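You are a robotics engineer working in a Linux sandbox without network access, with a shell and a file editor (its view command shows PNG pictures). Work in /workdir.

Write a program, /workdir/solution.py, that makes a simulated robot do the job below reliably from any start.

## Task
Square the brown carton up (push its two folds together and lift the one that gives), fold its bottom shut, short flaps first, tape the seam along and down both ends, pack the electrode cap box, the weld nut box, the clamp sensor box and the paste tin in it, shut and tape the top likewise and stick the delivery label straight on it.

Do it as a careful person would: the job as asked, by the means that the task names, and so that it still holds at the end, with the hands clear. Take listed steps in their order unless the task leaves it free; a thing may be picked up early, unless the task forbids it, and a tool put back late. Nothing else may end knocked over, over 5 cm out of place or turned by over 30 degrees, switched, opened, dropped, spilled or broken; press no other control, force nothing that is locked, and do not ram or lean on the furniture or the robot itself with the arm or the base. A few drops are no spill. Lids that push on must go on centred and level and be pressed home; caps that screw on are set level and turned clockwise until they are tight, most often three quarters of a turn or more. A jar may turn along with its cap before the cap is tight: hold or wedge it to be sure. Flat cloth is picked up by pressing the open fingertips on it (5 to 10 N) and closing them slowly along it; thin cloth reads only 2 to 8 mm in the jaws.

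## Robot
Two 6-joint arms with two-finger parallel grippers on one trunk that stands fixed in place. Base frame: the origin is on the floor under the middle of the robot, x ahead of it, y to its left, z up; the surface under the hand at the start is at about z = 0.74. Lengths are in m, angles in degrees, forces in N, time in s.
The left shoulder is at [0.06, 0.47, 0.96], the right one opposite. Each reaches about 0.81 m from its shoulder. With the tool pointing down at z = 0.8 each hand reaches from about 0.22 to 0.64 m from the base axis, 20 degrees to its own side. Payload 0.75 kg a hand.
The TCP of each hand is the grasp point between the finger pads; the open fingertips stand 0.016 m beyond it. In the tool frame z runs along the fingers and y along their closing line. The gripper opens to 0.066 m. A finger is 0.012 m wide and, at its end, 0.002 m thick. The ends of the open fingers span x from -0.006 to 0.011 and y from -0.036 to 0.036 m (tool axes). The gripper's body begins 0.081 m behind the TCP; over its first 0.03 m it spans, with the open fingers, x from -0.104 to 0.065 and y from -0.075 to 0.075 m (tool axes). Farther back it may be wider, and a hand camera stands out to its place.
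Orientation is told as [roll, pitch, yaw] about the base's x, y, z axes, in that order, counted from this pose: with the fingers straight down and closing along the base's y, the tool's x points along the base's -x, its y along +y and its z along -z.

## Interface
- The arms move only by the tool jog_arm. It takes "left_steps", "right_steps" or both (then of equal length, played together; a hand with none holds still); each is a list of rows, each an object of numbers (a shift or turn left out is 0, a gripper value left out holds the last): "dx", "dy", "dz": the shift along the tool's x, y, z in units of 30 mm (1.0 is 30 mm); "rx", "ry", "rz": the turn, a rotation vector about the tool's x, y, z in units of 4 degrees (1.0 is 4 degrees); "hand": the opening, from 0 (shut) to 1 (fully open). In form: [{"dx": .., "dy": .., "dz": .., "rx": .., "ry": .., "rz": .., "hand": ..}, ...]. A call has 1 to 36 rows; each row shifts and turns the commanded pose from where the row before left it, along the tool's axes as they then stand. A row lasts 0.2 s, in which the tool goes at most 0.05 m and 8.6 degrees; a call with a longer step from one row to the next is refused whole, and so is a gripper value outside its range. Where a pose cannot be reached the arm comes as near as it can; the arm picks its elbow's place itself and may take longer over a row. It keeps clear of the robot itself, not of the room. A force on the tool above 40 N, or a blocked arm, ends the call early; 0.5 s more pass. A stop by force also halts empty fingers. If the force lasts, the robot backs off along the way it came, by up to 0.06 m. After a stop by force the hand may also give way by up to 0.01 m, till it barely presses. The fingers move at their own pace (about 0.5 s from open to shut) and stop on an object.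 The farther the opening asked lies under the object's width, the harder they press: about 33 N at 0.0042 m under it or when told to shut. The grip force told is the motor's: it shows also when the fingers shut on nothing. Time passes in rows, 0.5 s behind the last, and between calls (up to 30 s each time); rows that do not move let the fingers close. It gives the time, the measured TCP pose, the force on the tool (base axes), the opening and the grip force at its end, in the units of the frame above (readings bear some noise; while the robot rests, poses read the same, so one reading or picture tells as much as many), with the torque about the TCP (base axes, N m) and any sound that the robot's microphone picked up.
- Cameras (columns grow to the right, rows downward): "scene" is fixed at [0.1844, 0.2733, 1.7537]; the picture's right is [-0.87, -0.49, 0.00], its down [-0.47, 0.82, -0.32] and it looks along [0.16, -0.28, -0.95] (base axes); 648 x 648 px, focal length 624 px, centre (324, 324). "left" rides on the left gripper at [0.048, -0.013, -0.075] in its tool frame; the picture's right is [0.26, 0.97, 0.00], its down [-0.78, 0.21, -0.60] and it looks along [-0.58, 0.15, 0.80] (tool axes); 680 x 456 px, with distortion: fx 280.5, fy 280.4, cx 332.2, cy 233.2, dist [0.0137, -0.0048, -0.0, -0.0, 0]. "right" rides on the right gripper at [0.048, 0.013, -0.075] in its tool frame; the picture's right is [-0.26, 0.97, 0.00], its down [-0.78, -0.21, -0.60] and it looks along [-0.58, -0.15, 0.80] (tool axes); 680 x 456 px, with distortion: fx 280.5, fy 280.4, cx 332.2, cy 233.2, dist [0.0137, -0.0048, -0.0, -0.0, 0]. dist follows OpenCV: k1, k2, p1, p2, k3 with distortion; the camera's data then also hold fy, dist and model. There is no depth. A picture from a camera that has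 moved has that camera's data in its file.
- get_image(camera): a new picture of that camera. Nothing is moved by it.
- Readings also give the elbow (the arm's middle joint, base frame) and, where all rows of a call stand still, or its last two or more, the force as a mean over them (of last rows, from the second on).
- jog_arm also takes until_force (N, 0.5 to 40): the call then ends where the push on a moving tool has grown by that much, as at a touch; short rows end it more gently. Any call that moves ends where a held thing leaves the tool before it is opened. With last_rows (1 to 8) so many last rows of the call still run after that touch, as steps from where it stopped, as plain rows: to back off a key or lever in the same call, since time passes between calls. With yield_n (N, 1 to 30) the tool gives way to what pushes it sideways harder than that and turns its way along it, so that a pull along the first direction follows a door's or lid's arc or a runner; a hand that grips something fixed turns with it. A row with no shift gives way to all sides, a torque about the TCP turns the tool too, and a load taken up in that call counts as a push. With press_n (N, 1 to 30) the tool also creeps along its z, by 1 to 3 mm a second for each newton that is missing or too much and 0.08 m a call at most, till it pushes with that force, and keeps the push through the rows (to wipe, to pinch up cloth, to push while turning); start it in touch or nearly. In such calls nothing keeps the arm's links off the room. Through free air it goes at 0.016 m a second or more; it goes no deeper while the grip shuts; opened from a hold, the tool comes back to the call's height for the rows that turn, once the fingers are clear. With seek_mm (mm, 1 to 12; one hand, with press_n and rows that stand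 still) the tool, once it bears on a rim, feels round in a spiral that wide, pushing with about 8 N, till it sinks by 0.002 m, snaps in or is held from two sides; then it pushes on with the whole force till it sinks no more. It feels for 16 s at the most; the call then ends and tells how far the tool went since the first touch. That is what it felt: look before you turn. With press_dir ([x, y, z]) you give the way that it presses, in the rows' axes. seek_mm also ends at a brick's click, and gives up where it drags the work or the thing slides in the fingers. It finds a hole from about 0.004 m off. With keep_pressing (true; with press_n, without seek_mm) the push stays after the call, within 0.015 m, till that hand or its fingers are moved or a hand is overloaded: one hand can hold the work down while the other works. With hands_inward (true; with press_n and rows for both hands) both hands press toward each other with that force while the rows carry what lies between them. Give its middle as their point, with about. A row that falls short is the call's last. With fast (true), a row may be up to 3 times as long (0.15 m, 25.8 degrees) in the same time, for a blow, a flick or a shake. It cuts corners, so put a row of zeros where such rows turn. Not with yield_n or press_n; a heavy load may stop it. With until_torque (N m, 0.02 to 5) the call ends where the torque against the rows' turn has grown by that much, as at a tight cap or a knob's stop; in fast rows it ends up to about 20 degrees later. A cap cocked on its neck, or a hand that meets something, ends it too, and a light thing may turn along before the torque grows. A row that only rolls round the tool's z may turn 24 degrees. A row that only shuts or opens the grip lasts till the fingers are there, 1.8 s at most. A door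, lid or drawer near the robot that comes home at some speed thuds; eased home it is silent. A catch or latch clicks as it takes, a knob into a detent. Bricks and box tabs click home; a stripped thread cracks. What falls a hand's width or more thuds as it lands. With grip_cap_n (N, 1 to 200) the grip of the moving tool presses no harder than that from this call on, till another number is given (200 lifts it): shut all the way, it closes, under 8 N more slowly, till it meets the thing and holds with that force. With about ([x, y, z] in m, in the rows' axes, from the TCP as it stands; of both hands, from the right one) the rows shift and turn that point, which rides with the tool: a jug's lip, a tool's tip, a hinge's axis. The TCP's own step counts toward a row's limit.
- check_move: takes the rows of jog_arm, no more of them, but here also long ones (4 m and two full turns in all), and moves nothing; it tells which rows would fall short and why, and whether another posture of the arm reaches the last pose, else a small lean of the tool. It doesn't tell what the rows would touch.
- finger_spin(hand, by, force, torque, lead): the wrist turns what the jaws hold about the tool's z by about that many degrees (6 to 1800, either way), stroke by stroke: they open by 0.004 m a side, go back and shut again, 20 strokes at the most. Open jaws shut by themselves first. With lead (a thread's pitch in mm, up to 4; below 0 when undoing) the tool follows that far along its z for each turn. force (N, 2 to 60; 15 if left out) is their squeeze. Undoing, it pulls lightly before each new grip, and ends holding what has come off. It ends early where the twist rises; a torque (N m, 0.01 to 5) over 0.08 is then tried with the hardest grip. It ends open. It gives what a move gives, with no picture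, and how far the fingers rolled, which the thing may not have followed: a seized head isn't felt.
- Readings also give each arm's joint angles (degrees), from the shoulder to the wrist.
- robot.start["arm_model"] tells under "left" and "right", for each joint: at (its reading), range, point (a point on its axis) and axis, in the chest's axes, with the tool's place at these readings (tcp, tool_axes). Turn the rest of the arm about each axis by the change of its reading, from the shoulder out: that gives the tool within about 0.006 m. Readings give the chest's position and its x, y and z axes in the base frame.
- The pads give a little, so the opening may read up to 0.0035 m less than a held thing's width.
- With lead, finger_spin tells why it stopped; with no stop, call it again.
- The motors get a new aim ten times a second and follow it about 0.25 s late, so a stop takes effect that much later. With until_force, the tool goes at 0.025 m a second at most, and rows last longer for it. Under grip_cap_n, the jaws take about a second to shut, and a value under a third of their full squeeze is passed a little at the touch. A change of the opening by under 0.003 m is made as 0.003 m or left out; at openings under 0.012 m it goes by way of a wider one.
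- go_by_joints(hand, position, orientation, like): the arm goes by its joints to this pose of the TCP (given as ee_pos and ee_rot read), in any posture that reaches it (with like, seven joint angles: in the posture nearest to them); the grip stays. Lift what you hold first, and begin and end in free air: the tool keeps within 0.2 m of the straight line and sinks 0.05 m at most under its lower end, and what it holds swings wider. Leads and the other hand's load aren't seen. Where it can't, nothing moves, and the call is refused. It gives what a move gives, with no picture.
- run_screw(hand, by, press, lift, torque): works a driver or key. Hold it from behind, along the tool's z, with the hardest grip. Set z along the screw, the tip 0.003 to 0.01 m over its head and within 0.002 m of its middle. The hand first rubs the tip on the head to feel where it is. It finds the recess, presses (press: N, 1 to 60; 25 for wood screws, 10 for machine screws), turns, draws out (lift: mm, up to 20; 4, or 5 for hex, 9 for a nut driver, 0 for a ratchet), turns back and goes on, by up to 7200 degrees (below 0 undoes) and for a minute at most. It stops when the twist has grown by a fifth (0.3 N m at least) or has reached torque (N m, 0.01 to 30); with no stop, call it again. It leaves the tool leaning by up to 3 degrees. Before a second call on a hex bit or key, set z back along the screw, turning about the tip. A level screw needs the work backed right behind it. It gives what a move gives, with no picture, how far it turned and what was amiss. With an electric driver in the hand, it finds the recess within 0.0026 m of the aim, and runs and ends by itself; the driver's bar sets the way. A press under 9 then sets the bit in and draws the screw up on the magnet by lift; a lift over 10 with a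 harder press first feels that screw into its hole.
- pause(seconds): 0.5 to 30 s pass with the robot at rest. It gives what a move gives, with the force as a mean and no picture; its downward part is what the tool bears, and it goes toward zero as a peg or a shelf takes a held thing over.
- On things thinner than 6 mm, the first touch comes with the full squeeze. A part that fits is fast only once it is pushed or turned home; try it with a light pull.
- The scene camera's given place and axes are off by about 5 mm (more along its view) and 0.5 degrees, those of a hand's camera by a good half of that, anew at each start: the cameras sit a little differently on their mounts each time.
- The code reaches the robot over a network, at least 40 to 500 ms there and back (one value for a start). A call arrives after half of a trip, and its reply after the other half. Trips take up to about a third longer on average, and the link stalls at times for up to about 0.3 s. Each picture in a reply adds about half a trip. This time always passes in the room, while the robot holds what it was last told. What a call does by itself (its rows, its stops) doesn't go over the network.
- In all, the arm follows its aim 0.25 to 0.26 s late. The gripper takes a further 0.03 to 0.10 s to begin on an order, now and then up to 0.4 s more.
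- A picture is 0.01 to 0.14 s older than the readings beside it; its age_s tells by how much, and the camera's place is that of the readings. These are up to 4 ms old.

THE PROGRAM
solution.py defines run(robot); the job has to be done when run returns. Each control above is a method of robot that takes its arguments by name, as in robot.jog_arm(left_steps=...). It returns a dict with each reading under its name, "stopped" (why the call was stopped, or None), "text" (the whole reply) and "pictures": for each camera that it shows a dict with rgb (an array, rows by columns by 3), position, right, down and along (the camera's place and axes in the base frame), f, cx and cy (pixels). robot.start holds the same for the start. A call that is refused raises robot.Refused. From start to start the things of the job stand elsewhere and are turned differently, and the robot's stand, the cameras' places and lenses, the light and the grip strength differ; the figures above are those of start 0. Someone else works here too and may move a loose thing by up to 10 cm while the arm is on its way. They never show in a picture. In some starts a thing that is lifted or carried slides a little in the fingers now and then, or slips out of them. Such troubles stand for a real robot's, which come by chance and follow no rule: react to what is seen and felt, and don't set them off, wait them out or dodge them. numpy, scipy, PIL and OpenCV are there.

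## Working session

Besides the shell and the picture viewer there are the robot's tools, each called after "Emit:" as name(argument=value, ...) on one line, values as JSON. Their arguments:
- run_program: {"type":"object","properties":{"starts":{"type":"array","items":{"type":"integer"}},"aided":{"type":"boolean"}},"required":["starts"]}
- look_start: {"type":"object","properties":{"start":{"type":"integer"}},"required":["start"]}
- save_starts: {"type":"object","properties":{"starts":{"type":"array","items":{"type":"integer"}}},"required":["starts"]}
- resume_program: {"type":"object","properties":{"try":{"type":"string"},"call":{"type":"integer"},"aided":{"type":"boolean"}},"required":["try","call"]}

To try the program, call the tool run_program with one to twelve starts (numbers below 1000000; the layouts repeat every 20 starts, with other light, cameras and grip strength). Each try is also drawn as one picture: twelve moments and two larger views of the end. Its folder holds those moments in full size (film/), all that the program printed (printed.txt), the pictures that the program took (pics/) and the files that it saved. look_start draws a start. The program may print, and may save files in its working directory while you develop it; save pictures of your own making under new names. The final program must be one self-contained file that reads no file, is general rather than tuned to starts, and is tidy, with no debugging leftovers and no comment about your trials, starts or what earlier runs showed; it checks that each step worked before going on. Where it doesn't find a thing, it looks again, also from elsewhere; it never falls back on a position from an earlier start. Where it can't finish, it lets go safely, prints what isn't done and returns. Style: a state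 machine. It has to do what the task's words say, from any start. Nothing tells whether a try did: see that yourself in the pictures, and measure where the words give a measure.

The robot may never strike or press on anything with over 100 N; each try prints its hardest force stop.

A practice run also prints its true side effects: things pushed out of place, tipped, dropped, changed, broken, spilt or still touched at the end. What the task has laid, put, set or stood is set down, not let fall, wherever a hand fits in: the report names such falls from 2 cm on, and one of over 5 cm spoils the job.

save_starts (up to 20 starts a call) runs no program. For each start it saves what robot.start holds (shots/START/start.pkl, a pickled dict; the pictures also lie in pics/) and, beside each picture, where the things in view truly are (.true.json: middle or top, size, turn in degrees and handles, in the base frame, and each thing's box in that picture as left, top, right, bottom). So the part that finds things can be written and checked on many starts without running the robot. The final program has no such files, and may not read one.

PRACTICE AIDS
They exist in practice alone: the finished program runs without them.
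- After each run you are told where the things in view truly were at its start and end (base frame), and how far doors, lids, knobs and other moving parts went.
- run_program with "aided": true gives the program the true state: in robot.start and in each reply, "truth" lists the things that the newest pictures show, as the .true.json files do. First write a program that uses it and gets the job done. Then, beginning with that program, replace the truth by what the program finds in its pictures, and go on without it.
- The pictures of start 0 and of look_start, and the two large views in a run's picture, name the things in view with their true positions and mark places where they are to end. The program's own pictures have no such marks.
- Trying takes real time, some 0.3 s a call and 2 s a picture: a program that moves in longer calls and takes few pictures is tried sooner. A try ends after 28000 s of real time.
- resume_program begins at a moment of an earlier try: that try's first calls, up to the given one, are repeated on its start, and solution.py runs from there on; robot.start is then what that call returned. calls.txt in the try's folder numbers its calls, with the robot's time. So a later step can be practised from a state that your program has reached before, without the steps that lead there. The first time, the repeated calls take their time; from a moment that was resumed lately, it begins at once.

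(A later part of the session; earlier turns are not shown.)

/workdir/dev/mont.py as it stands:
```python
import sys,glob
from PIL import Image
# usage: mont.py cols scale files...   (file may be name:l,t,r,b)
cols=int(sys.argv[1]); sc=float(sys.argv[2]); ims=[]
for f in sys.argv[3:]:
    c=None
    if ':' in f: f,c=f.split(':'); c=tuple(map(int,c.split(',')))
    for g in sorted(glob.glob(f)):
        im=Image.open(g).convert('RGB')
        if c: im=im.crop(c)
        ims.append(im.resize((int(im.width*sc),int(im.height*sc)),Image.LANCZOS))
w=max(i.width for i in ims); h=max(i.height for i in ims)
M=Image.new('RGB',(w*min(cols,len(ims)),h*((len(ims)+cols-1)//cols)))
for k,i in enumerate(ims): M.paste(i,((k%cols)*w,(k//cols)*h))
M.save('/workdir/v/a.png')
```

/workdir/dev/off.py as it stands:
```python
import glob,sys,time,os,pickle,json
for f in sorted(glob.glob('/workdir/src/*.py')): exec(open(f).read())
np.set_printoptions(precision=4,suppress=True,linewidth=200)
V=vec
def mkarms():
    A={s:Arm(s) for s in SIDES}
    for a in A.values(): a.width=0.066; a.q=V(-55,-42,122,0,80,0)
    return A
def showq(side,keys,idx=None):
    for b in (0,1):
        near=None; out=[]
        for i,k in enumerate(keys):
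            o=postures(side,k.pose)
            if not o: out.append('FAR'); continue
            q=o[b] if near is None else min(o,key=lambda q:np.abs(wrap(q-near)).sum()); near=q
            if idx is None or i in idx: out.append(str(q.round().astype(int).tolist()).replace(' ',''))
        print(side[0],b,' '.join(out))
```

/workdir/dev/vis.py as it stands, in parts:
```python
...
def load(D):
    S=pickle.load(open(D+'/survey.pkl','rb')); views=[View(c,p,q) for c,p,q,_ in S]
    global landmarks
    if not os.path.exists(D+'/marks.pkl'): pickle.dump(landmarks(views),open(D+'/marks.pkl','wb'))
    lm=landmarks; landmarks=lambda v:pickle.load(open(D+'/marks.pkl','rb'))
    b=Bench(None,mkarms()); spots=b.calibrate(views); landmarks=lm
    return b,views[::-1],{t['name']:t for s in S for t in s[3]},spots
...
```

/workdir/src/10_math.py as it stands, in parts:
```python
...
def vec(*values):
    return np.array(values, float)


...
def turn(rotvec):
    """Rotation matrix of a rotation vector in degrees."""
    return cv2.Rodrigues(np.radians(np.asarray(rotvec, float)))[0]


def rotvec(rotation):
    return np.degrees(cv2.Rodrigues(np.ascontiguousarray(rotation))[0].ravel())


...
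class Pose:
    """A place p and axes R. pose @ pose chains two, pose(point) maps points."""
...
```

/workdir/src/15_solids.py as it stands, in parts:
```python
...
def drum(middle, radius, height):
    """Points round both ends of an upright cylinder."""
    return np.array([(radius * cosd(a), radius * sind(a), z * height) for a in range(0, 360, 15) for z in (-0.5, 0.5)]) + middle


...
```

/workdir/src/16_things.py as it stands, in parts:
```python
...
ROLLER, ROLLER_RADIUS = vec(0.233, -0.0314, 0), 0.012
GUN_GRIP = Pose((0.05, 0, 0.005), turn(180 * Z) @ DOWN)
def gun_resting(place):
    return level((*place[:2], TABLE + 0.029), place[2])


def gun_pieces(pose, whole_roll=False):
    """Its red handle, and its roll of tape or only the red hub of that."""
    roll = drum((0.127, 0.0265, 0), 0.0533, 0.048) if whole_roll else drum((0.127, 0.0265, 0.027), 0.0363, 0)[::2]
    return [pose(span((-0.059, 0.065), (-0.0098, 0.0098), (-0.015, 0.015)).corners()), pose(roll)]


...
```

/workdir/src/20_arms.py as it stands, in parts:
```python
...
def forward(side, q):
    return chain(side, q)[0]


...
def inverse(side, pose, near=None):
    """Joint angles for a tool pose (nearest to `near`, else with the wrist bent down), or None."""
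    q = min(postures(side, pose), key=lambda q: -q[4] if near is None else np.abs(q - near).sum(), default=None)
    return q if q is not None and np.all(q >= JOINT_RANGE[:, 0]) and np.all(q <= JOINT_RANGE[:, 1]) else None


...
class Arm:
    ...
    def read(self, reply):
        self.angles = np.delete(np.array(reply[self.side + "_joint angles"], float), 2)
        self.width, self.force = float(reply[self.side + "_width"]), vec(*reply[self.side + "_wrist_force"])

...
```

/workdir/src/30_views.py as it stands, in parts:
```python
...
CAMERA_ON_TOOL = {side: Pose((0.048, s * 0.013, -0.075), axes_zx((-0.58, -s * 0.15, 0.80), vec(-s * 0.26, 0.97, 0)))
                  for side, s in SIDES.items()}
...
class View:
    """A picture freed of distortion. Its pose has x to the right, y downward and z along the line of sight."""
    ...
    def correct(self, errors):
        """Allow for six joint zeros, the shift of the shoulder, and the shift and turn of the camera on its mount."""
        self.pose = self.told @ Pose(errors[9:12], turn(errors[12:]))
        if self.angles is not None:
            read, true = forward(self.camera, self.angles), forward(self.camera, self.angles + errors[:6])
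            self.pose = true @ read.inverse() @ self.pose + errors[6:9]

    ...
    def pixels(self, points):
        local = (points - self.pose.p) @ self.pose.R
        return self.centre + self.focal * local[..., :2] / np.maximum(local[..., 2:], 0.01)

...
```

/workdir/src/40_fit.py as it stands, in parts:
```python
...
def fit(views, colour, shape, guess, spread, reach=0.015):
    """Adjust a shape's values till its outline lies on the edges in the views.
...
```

Emit:
resume_program(try="079_start7", call=133, aided=true)

```text
start 7: the program ran to its end; ended at 456 s after 54 calls; force stops 1, the hardest at 40 N; side effects: spares back bottom is still touched; spares front bottom is still touched; spares gun is still touched; picture: runs/088_start7/film.png
truly, at the start (base frame, m): brown carton middle [0.335, -0.165, 0.742], turned -90.0 degrees; electrode cap box middle [0.25, 0.025, 0.754], turned -2.0 degrees; brown carton inside top [0.29, -0.165, 0.828], turned -90.0 degrees; weld nut box middle [0.396, 0.162, 0.759], turned -178.0 degrees; clamp sensor box middle [0.402, 0.024, 0.757], turned 55.0 degrees; paste tin middle [0.276, 0.214, 0.758], turned 58.0 degrees; delivery label middle [0.5, 0.075, 0.815], turned -90.0 degrees; brown carton back top flap middle [0.429, -0.335, 0.752], turned to 0.0 degrees (shut 90.0, open 0.0); brown carton back wall middle [0.335, -0.335, 0.752], turned to 178.0 degrees (shut 90.0, open 0.0); leaflet middle [0.669, -0.27, 0.873], turned -90.0 degrees; brown carton front top flap middle [0.429, -0.165, 0.742], turned to 0.0 degrees (shut 90.0, open 0.0); brown carton left top flap middle [0.425, -0.13, 0.749], turned to 0.0 degrees (shut 90.0, open 0.0); brown carton left wall middle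 [0.335, -0.13, 0.749], turned to 2.0 degrees (shut 90.0, open 0.0); brown carton back bottom flap middle [0.241, -0.335, 0.752], turned to 0.0 degrees (shut 90.0, open 0.0); red tape gun middle [0.374, -0.566, 0.769], turned 10.0 degrees; brown carton front bottom flap middle [0.241, -0.165, 0.742], turned to 0.0 degrees (shut 90.0, open 0.0)
truly, at the end (base frame, m): brown carton middle [0.285, -0.195, 0.877], turned -76.0 degrees; electrode cap box middle [0.407, 0.243, 0.754], turned 0.0 degrees; brown carton inside top [0.369, -0.173, 0.921], turned -76.0 degrees; clamp sensor box middle [0.285, 0.321, 0.757], turned 0.0 degrees; paste tin middle [0.276, 0.214, 0.758], turned 58.0 degrees; delivery label middle [0.5, 0.075, 0.815], turned -90.0 degrees; brown carton left bottom flap middle [0.349, -0.1, 0.923], turned to 90.0 degrees (shut 90.0, open 0.0); red tape gun middle [0.262, -0.586, 0.818], turned -12.0 degrees; brown carton left wall middle [0.339, -0.058, 0.876], turned to 87.9 degrees (shut 90.0, open 0.0); brown carton front bottom flap middle [0.327, -0.184, 0.927], turned to 90.3 degrees (shut 90.0, open 0.0); brown carton back bottom flap middle [0.413, -0.168, 0.927], turned to 90.3 degrees (shut 90.0, open 0.0); brown carton back wall middle [0.455, -0.157, 0.877], turned to 92.1 degrees (shut 90.0, open 0.0); brown carton right bottom flap middle [0.391, -0.252, 0.924], turned to 90.0 degrees (shut 90.0, open 0.0); brown carton front top flap middle [0.284, -0.195, 0.783], turned to -1.2 degrees (shut 90.0, open 0.0); brown carton right wall middle [0.4, -0.294, 0.878], turned to 87.9 degrees (shut 90.0, open 0.0); brown carton right top flap middle [0.4, -0.294, 0.788], turned to 0.1 degrees (shut 90.0, open 0.0)
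truly, parts that move: brown carton back top flap turns from 90 (shut) to 0 (open) degrees: 0 at the start, 0 to 1.8 on the way, 1.8 at the end; brown carton back wall turns from 90 (shut) to 0 (open) degrees: 178 at the start, 92 to 178 on the way, 92.1 at the end; brown carton front top flap turns from 90 (shut) to 0 (open) degrees: 0 at the start, -1.5 to 0 on the way, -1.2 at the end; brown carton left top flap turns from 90 (shut) to 0 (open) degrees: 0 at the start, 0 to 0 on the way, 0 at the end; brown carton left wall turns from 90 (shut) to 0 (open) degrees: 2 at the start, 2 to 88 on the way, 87.9 at the end; brown carton back bottom flap turns from 90 (shut) to 0 (open) degrees: 0 at the start, 0 to 90.3 on the way, 90.3 at the end; brown carton front bottom flap turns from 90 (shut) to 0 (open) degrees: 0 at the start, 0 to 90.3 on the way, 90.3 at the end; brown carton left bottom flap turns from 90 (shut) to 0 (open) degrees: 90 at the start, 89.6 to 90 on the way, 90 at the end
```

```bash
cd /workdir && grep -v enter runs/088_start7/log.txt | cut -c1-170; python3 dev/mont.py 1 1 $(ls runs/088_start7/pics/*right.png | tail -1)
```

```text
#133 t0 cpu0 pic0 == exp
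   #137 t341 gun ok (282,-599,10.3) [[0.285, -0.599, 0.769]]
   #140 t347 gun ok (283,-599,10.4) [[0.285, -0.599, 0.769]]
0.05 -25 6 merit 0.9
   touch grip[3,0,-4][0,2,1] w21.7 roller[52,-140,-3] est[48,-136,-7] goal[50,-136,0] F [1,-2,4] (368,-175,14.5) z876 sp87.8 b[90,90,90,90]
   up grip[5,-1,-4][0,2,0] w21.7 roller[52,-139,31] est[47,-136,25] goal[50,-136,35] F [2,-4,-15] (368,-175,14.5) z876 sp87.8 b[90,90,90,90]
   off grip[4,1,-3][0,2,1] w21.7 roller[51,-223,135] est[49,-217,131] goal[50,-216,140] F [2,-3,-11] (368,-175,14.5) z876 sp87.8 b[90,90,90,90]
0.05 -25 13 merit 0.9
   touch grip[2,0,-4][0,2,5] w22.6 roller[49,-142,-12] est[45,-125,-8] goal[50,-136,0] F [3,-6,3] (369,-175,14.3) z876 sp87.9 b[90,90,90,90]
   up grip[3,0,-4][0,2,5] w22.6 roller[49,-139,22] est[44,-124,25] goal[50,-136,35] F [4,-4,-16] (369,-175,14.3) z876 sp87.9 b[90,90,90,90]
   off grip[2,1,-4][0,2,1] w21.7 roller[51,-222,135] est[48,-216,133] goal[50,-216,140] F [2,-1,-10] (369,-175,14.3) z876 sp87.9 b[90,90,90,90]
0 -38 8 merit 0.9739211199271741
   touch grip[1,0,-4][0,2,1] w21.7 roller[2,-139,-8] est[-3,-135,-8] goal[0,-136,0] F [3,-6,4] (369,-175,14.3) z876 sp87.9 b[90,90,90,90]
   NOTE #163 t408 heard: rip
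   up grip[2,-1,-4][0,2,1] w21.7 roller[-1,-138,25] est[-5,-134,23] goal[0,-136,35] F [3,-3,-16] (369,-175,14.3) z876 sp87.9 b[90,90,90,90]
   NOTE #165 t412 heard: snap
   off grip[2,0,-4][0,2,1] w21.7 roller[3,-223,135] est[-1,-217,133] goal[0,-216,140] F [2,0,-11] (369,-175,14.3) z876 sp87.9 b[90,90,90,90]
0 -50 8 merit 1.0
   touch grip[1,-1,-4][0,2,1] w21.7 roller[1,-138,-9] est[-2,-135,-9] goal[0,-136,0] F [4,-5,-1] (369,-175,14.3) z876 sp87.9 b[90,90,90,90]
   NOTE #170 t422 heard: rip
   up grip[2,-2,-4][0,3,1] w21.7 roller[2,-139,22] est[-4,-135,21] goal[0,-136,35] F [2,-6,-15] (369,-175,14.3) z876 sp87.9 b[90,90,90,90]
   NOTE #172 t426 heard: snap
   off grip[2,0,-3][0,2,1] w21.7 roller[3,-224,133] est[-1,-218,132] goal[0,-216,140] F [1,-2,-11] (369,-175,14.3) z876 sp87.9 b[90,90,90,90]
-0.05 -10 10 merit 0.6942476551350192
   NOTE #174 t431 right hand out of reach, approached as far as the arm can: row 18 (row 18: the arm can't take that pose from this posture; short by 0.004 m and 3.0 degr
   touch grip[1,-1,-3][0,3,1] w21.7 roller[-75,-200,-12] est[-77,-193,-9] goal[-50,-136,0] F [-2,2,-1] (369,-175,14.3) z876 sp87.9 b[90,90,90,90]
   up grip[2,-2,-3][0,3,0] w21.7 roller[-55,-208,23] est[-58,-203,24] goal[-50,-136,35] F [-7,-1,-7] (369,-175,14.3) z876 sp87.9 b[90,90,90,90]
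   NOTE #179 t439 right hand out of reach, approached as far as the arm can: row 6 (row 6: joint 4 at its end (1 is at the shoulder); short by 0.015 m and 1.0 degrees)
   off grip[2,-1,-3][0,3,1] w21.7 roller[-76,-281,34] est[-78,-273,36] goal[-50,-216,140] F [-4,24,-13] (369,-175,14.3) z876 sp87.9 b[90,90,90,90]
   STOP #183 t453 stopped in row 5 (right hand): the force on the tool passed its limit at 40 N (the readings are from after the stop); the commanded pose is now the meas
   FAILED #184 stopped in row 5 (right hand): the force on the tool passed its limit at 40 N (the readings are from after the stop); the commanded pose is now the measure
(370,-176,14.7) z877 sp87.9 b[90,90,90,90]
end #187 t454 cpu1
```

```bash
cd /workdir && cat dev/ov.py | head -30; cat > dev/g1.py <<'EOF'
exec(open('/workdir/dev/off.py').read())
import types
m=types.ModuleType('sol'); m.__dict__.update(globals()); sys.modules['sol']=m
vs,c,d,T,A,g=pickle.load(open(sys.argv[1],'rb'))
for v in vs: v.rgb=cv2.imdecode(v.rgb,1)
tool=A['right'][0]
def sh(values): return GUN_GRIP@Pose(values[:3],turn(values[3:]))
out=[]
for sel in ([0],[1],[2],[0,1,2]):
    val,s=fit([vs[i] for i in sel],'gun',lambda x:gun_pieces(tool@sh(x).inverse(),True),np.zeros(6),(0.005,0.002,0.003,1,5,1.5),0.02)
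    print([vs[i].camera for i in sel],(val[:3]*1000).round(1),val[3:].round(1),s.round(2))
for v in vs:
    im=v.rgb[:,:,::-1].copy()
    for x,col in ((np.zeros(6),(0,255,0)),(val,(255,0,0))):
        for p in gun_pieces(tool@sh(x).inverse(),True):
            cv2.polylines(im,[cv2.convexHull(np.round(v.pixels(p)*16).astype(np.int32))],True,col,1,cv2.LINE_AA,4)
    cv2.imwrite('/workdir/v/g_%s.png'%v.camera,im)
EOF
python3 dev/g1.py runs/086_start7/grip_168.pkl; python3 dev/mont.py 2 1.3 v/g_right.png v/g_scene.png:300,250,648,600
```

```text
from lib import *
import sys
ims=[]
for i in range(5):
    c,r,_=pickle.load(open(f'../runs/005_start4/g{i}.pkl','rb'))
    p=np.array(r['right_ee_pos']);R=rpy(r['right_ee_rot'])
    # rectify onto tool plane
    ax=0 if i in(0,4) else 1
    u,v=np.meshgrid(np.arange(-130,130,0.5)/1000,np.arange(-260,30,0.5)/1000)
    P=p+u.reshape(-1,1)*R[:,ax]+v.reshape(-1,1)*R[:,2]
    uv=proj(c,P).reshape(*u.shape,2).astype(np.float32)
    im=cv2.remap(c['rgb'],uv[...,0],uv[...,1],cv2.INTER_CUBIC)
    im=(255*(im/255.)**0.5).astype(np.uint8)
    for k in range(-120,130,20):
        im[::4,(k+130)*2]=(255,0,0) if k else (0,255,0)
        cv2.putText(im,str(k),((k+130)*2-12,575),0,0.35,(0,0,255))
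    for k in range(-240,30,20):
        im[(k+260)*2,::4]=(255,0,0) if k else (0,255,0)
        cv2.putText(im,str(k),(0,(k+260)*2),0,0.35,(0,0,255))
    ims.append(im)
cv2.imwrite('../v/a.png',np.hstack([ims[0],ims[1],ims[2],ims[3]])[:,:,::-1])
['scene'] [-6.3 -0.8 -0.6] [0.2 2.8 0.7] [0.72]
['left'] [ 5.4 -0.7  0.3] [-0.2  1.8  0.2] [0.7]
['right'] [-14.2  -1.5   2.1] [ 0.6  1.7 -0. ] [0.81]
['scene', 'left', 'right'] [-10.3  -0.6   0.5] [0.5 1.9 0.6] [0.63 0.69 0.65]
```

View /workdir/v/a.png

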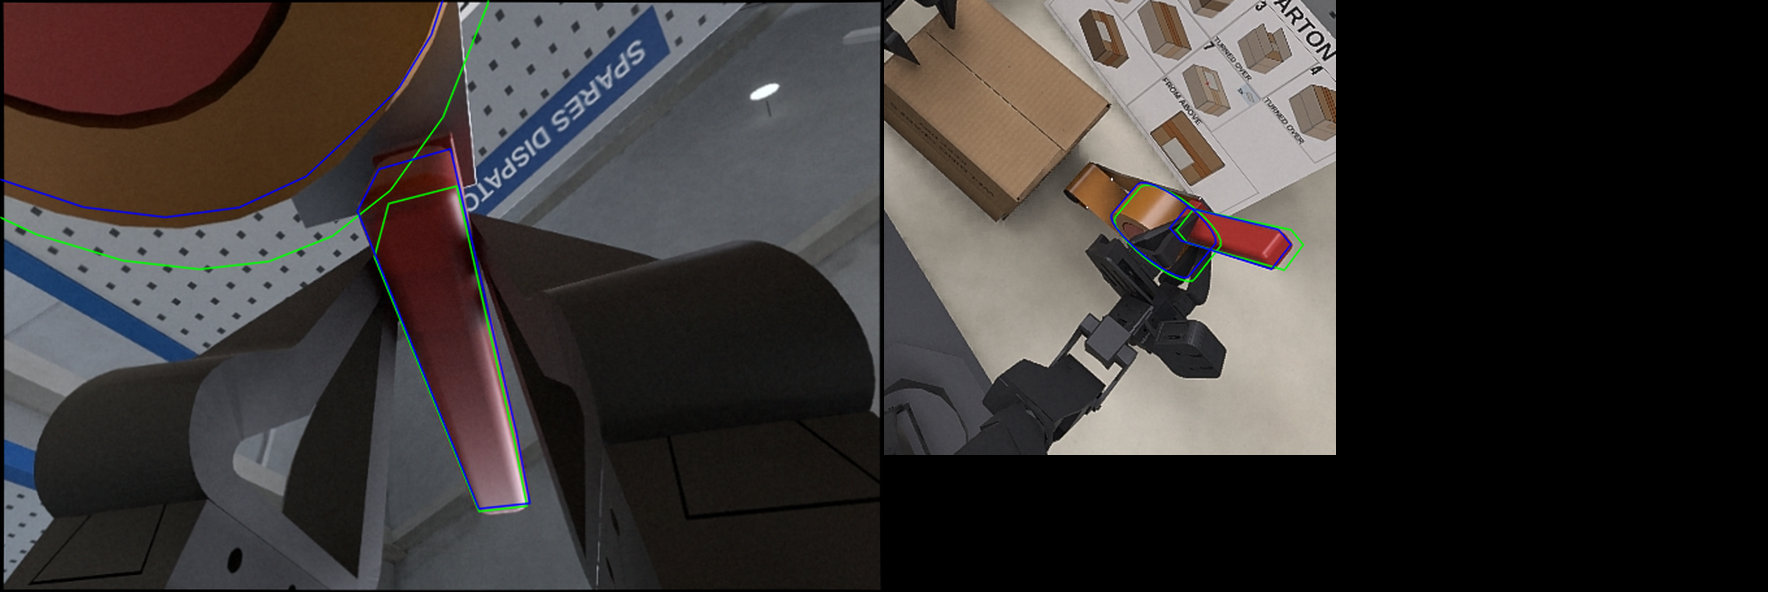

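```bash
cd /workdir && ls runs/086_start7/*.pkl runs/083_start7/pics/*right.json; cat > dev/g2.py <<'EOF'
exec(open('/workdir/dev/off.py').read())
import types
m=types.ModuleType('sol'); m.__dict__.update(globals()); sys.modules['sol']=m
vs,c,d,T,A,g=pickle.load(open('/workdir/runs/086_start7/gun_149.pkl','rb'))
for v in vs: v.rgb=cv2.imdecode(v.rgb,1)
J,_,_=pickle.load(open('/workdir/runs/086_start7/state_133.pkl','rb'))
print(J.bench.errors['right'])
G=gun_resting((0.283,-0.599,10.3))
def draw(v,G,name):
    im=v.rgb[:,:,::-1].copy()
    for p in gun_pieces(G,True)+gun_pieces(G)[1:]:
        cv2.polylines(im,[cv2.convexHull(np.round(v.pixels(p)*16).astype(np.int32))],True,(0,255,0),1,cv2.LINE_AA,4)
    cv2.imwrite('/workdir/v/%s.png'%name,im)
draw(vs[1],G,'g1')
for k,f in enumerate(sorted(glob.glob('/workdir/runs/083_start7/pics/*right.json'))[-4:]):
    j=json.load(open(f)); j['rgb']=cv2.imread(f[:-4]+'png')[:,:,::-1]
    v=View('right',j); tool=v.told@CAMERA_ON_TOOL['right'].inverse(); q=inverse('right',tool); v.angles=q; v.correct(J.bench.errors['right']); draw(v,G,'g%d'%(k+2))
EOF
python3 dev/g2.py; python3 dev/mont.py 2 1 v/g1.png v/g2.png v/g3.png v/g5.png
```

```text
runs/083_start7/pics/168_right.json
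runs/083_start7/pics/171_right.json
runs/083_start7/pics/177_right.json
runs/083_start7/pics/188_right.json
runs/083_start7/pics/199_right.json
runs/083_start7/pics/210_right.json
runs/086_start7/carton_243.pkl
runs/086_start7/grip_168.pkl
runs/086_start7/gun_143.pkl
runs/086_start7/gun_149.pkl
runs/086_start7/state_133.pkl
runs/086_start7/state_159.pkl
runs/086_start7/state_212.pkl
runs/086_start7/state_234.pkl
runs/086_start7/state_243.pkl
[-0.8983 -0.0469  0.3096  2.9083  0.3627 -3.5618 -0.0002 -0.0024 -0.0012 -0.001   0.0006 -0.0022 -0.3421 -0.2668 -0.2305]
```

View /workdir/v/a.png

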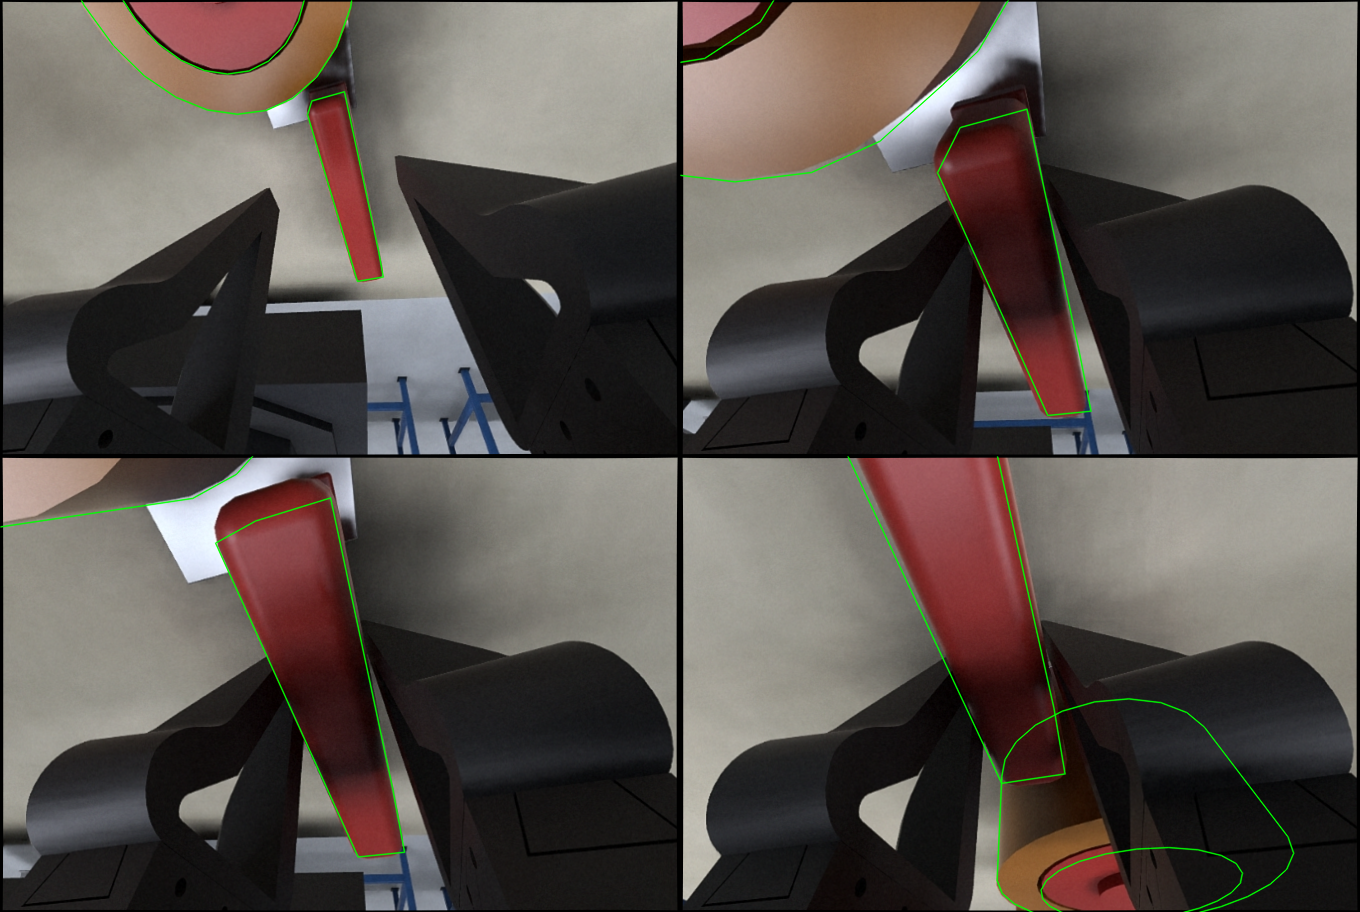

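```bash
cd /workdir && cat runs/086_start7/pics/203_right.json | head -c 600; echo; python3 - <<'EOF'
exec(open('/workdir/dev/off.py').read())
import types
m=types.ModuleType('sol'); m.__dict__.update(globals()); sys.modules['sol']=m
for f in ('086_start7/grip_168','086_start7/gun_149','086_start7/gun_143','086_start7/carton_243','079_start7/grip_147'):
    vs,c,d,T,A,g=pickle.load(open('/workdir/runs/%s.pkl'%f,'rb'))
    for v in vs[1:]:
        d=(forward(v.camera,v.angles)@CAMERA_ON_TOOL[v.camera]).inverse()@v.told
        e=A[v.camera][0].inverse()@v.pose
        print(f,v.camera,(d.p*1000).round(1),rotvec(d.R).round(2),(e.p*1000).round(1),v.angles)
EOF
```

```text
{"position": [0.341, -0.4176, 0.9995], "right": [-0.2137, 0.7161, 0.6646], "down": [-0.4003, -0.6848, 0.6089], "along": [0.891, -0.1359, 0.4331], "f": 280.5, "cx": 332.2, "cy": 233.2, "fy": 280.4, "dist": [0.0137, -0.0048, -0.0, -0.0, 0], "model": "radial", "age_s": 0.038}
086_start7/grip_168 left [ 0.2  0.3 -1.5] [0.23 0.2  0.13] [ 46.6  -7.6 -73.9] [ 60.8  30.1  78.1  17.3  31.5 -25.5]
086_start7/grip_168 right [ 0.2  0.3 -1.5] [ 0.24 -0.23 -0.12] [ 49.7  12.6 -78.5] [ -5.5 -15.5 154.5 -29.6 -52.   45.7]
086_start7/gun_149 right [-0.3  1.3  0.9] [ 0.04 -0.19 -0.16] [ 47.6  11.5 -77.3] [-22.9   3.1 128.7  -2.5  47.8 149.1]
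086_start7/gun_143 right [-0.8  0.  -0. ] [ 0.07 -0.32 -0.07] [ 49.2  11.4 -77.2] [-72.9  28.7  85.7  32.7 101.5 120.5]
086_start7/carton_243 left [ 0.7 -0.5 -1.4] [0.2  0.26 0.1 ] [ 47.3  -7.3 -73.4] [42.6 15.4 84.  46.  60.3 -5.1]
086_start7/carton_243 right [-0.4  0.6  0.6] [-0.01 -0.33 -0.08] [ 48.3  11.6 -77. ] [-16.8 -34.4 139.7  54.6  70.5 147.7]
079_start7/grip_147 left [ 0.  -0.  -1.5] [0.25 0.25 0.05] [ 46.8  -7.8 -73.7] [ 60.8  30.1  78.1  17.3  31.5 -25.6]
079_start7/grip_147 right [ 0.8  0.5 -1.1] [ 0.07 -0.11  0.12] [ 49.1  13.  -78.3] [ -4.8 -13.8 151.2 -29.2 -50.4  45.9]
```

```bash
cd /workdir && cat > dev/g1.py <<'EOF'
exec(open('/workdir/dev/off.py').read())
import types
m=types.ModuleType('sol'); m.__dict__.update(globals()); sys.modules['sol']=m
vs,c,d,T,A,g=pickle.load(open(sys.argv[1],'rb'))
for v in vs: v.rgb=cv2.imdecode(v.rgb,1)
tool=A['right'][0]; print(T['red tape gun'], tool.p)
def sh(values): return GUN_GRIP@Pose(values[:3],turn(values[3:]))
for v in vs:
    im=v.rgb[:,:,::-1].copy()
    for x,col in ((vec(-.004,0,-.003,0,3,0),(0,255,0)),(vec(-.008,0,-.001,0,3,0),(255,0,0))):
        G=tool@sh(x).inverse()
        for p in gun_pieces(G,True)+gun_pieces(G)[1:]+[G(drum(ROLLER,0.012,0.05))]:
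            cv2.polylines(im,[cv2.convexHull(np.round(v.pixels(p)*16).astype(np.int32))],True,col,1,cv2.LINE_AA,4)
    cv2.imwrite('/workdir/v/g_%s.png'%v.camera,im)
EOF
python3 dev/g1.py runs/086_start7/grip_168.pkl; python3 dev/mont.py 3 2.2 v/g_right.png:0,0,400,220 v/g_scene.png:410,350,648,500 v/g_left.png:180,220,360,410
```

```text
{'name': 'red tape gun', 'centre': [0.433, -0.436, 0.984], 'size': [0.307, 0.125, 0.058], 'yaw': 101.0, 'tilt': 91, 'foot_top_z': [0.818, 1.15], 'handles': [[0.437, -0.459, 1.076]]} [ 0.4257 -0.4425  1.0339]
```

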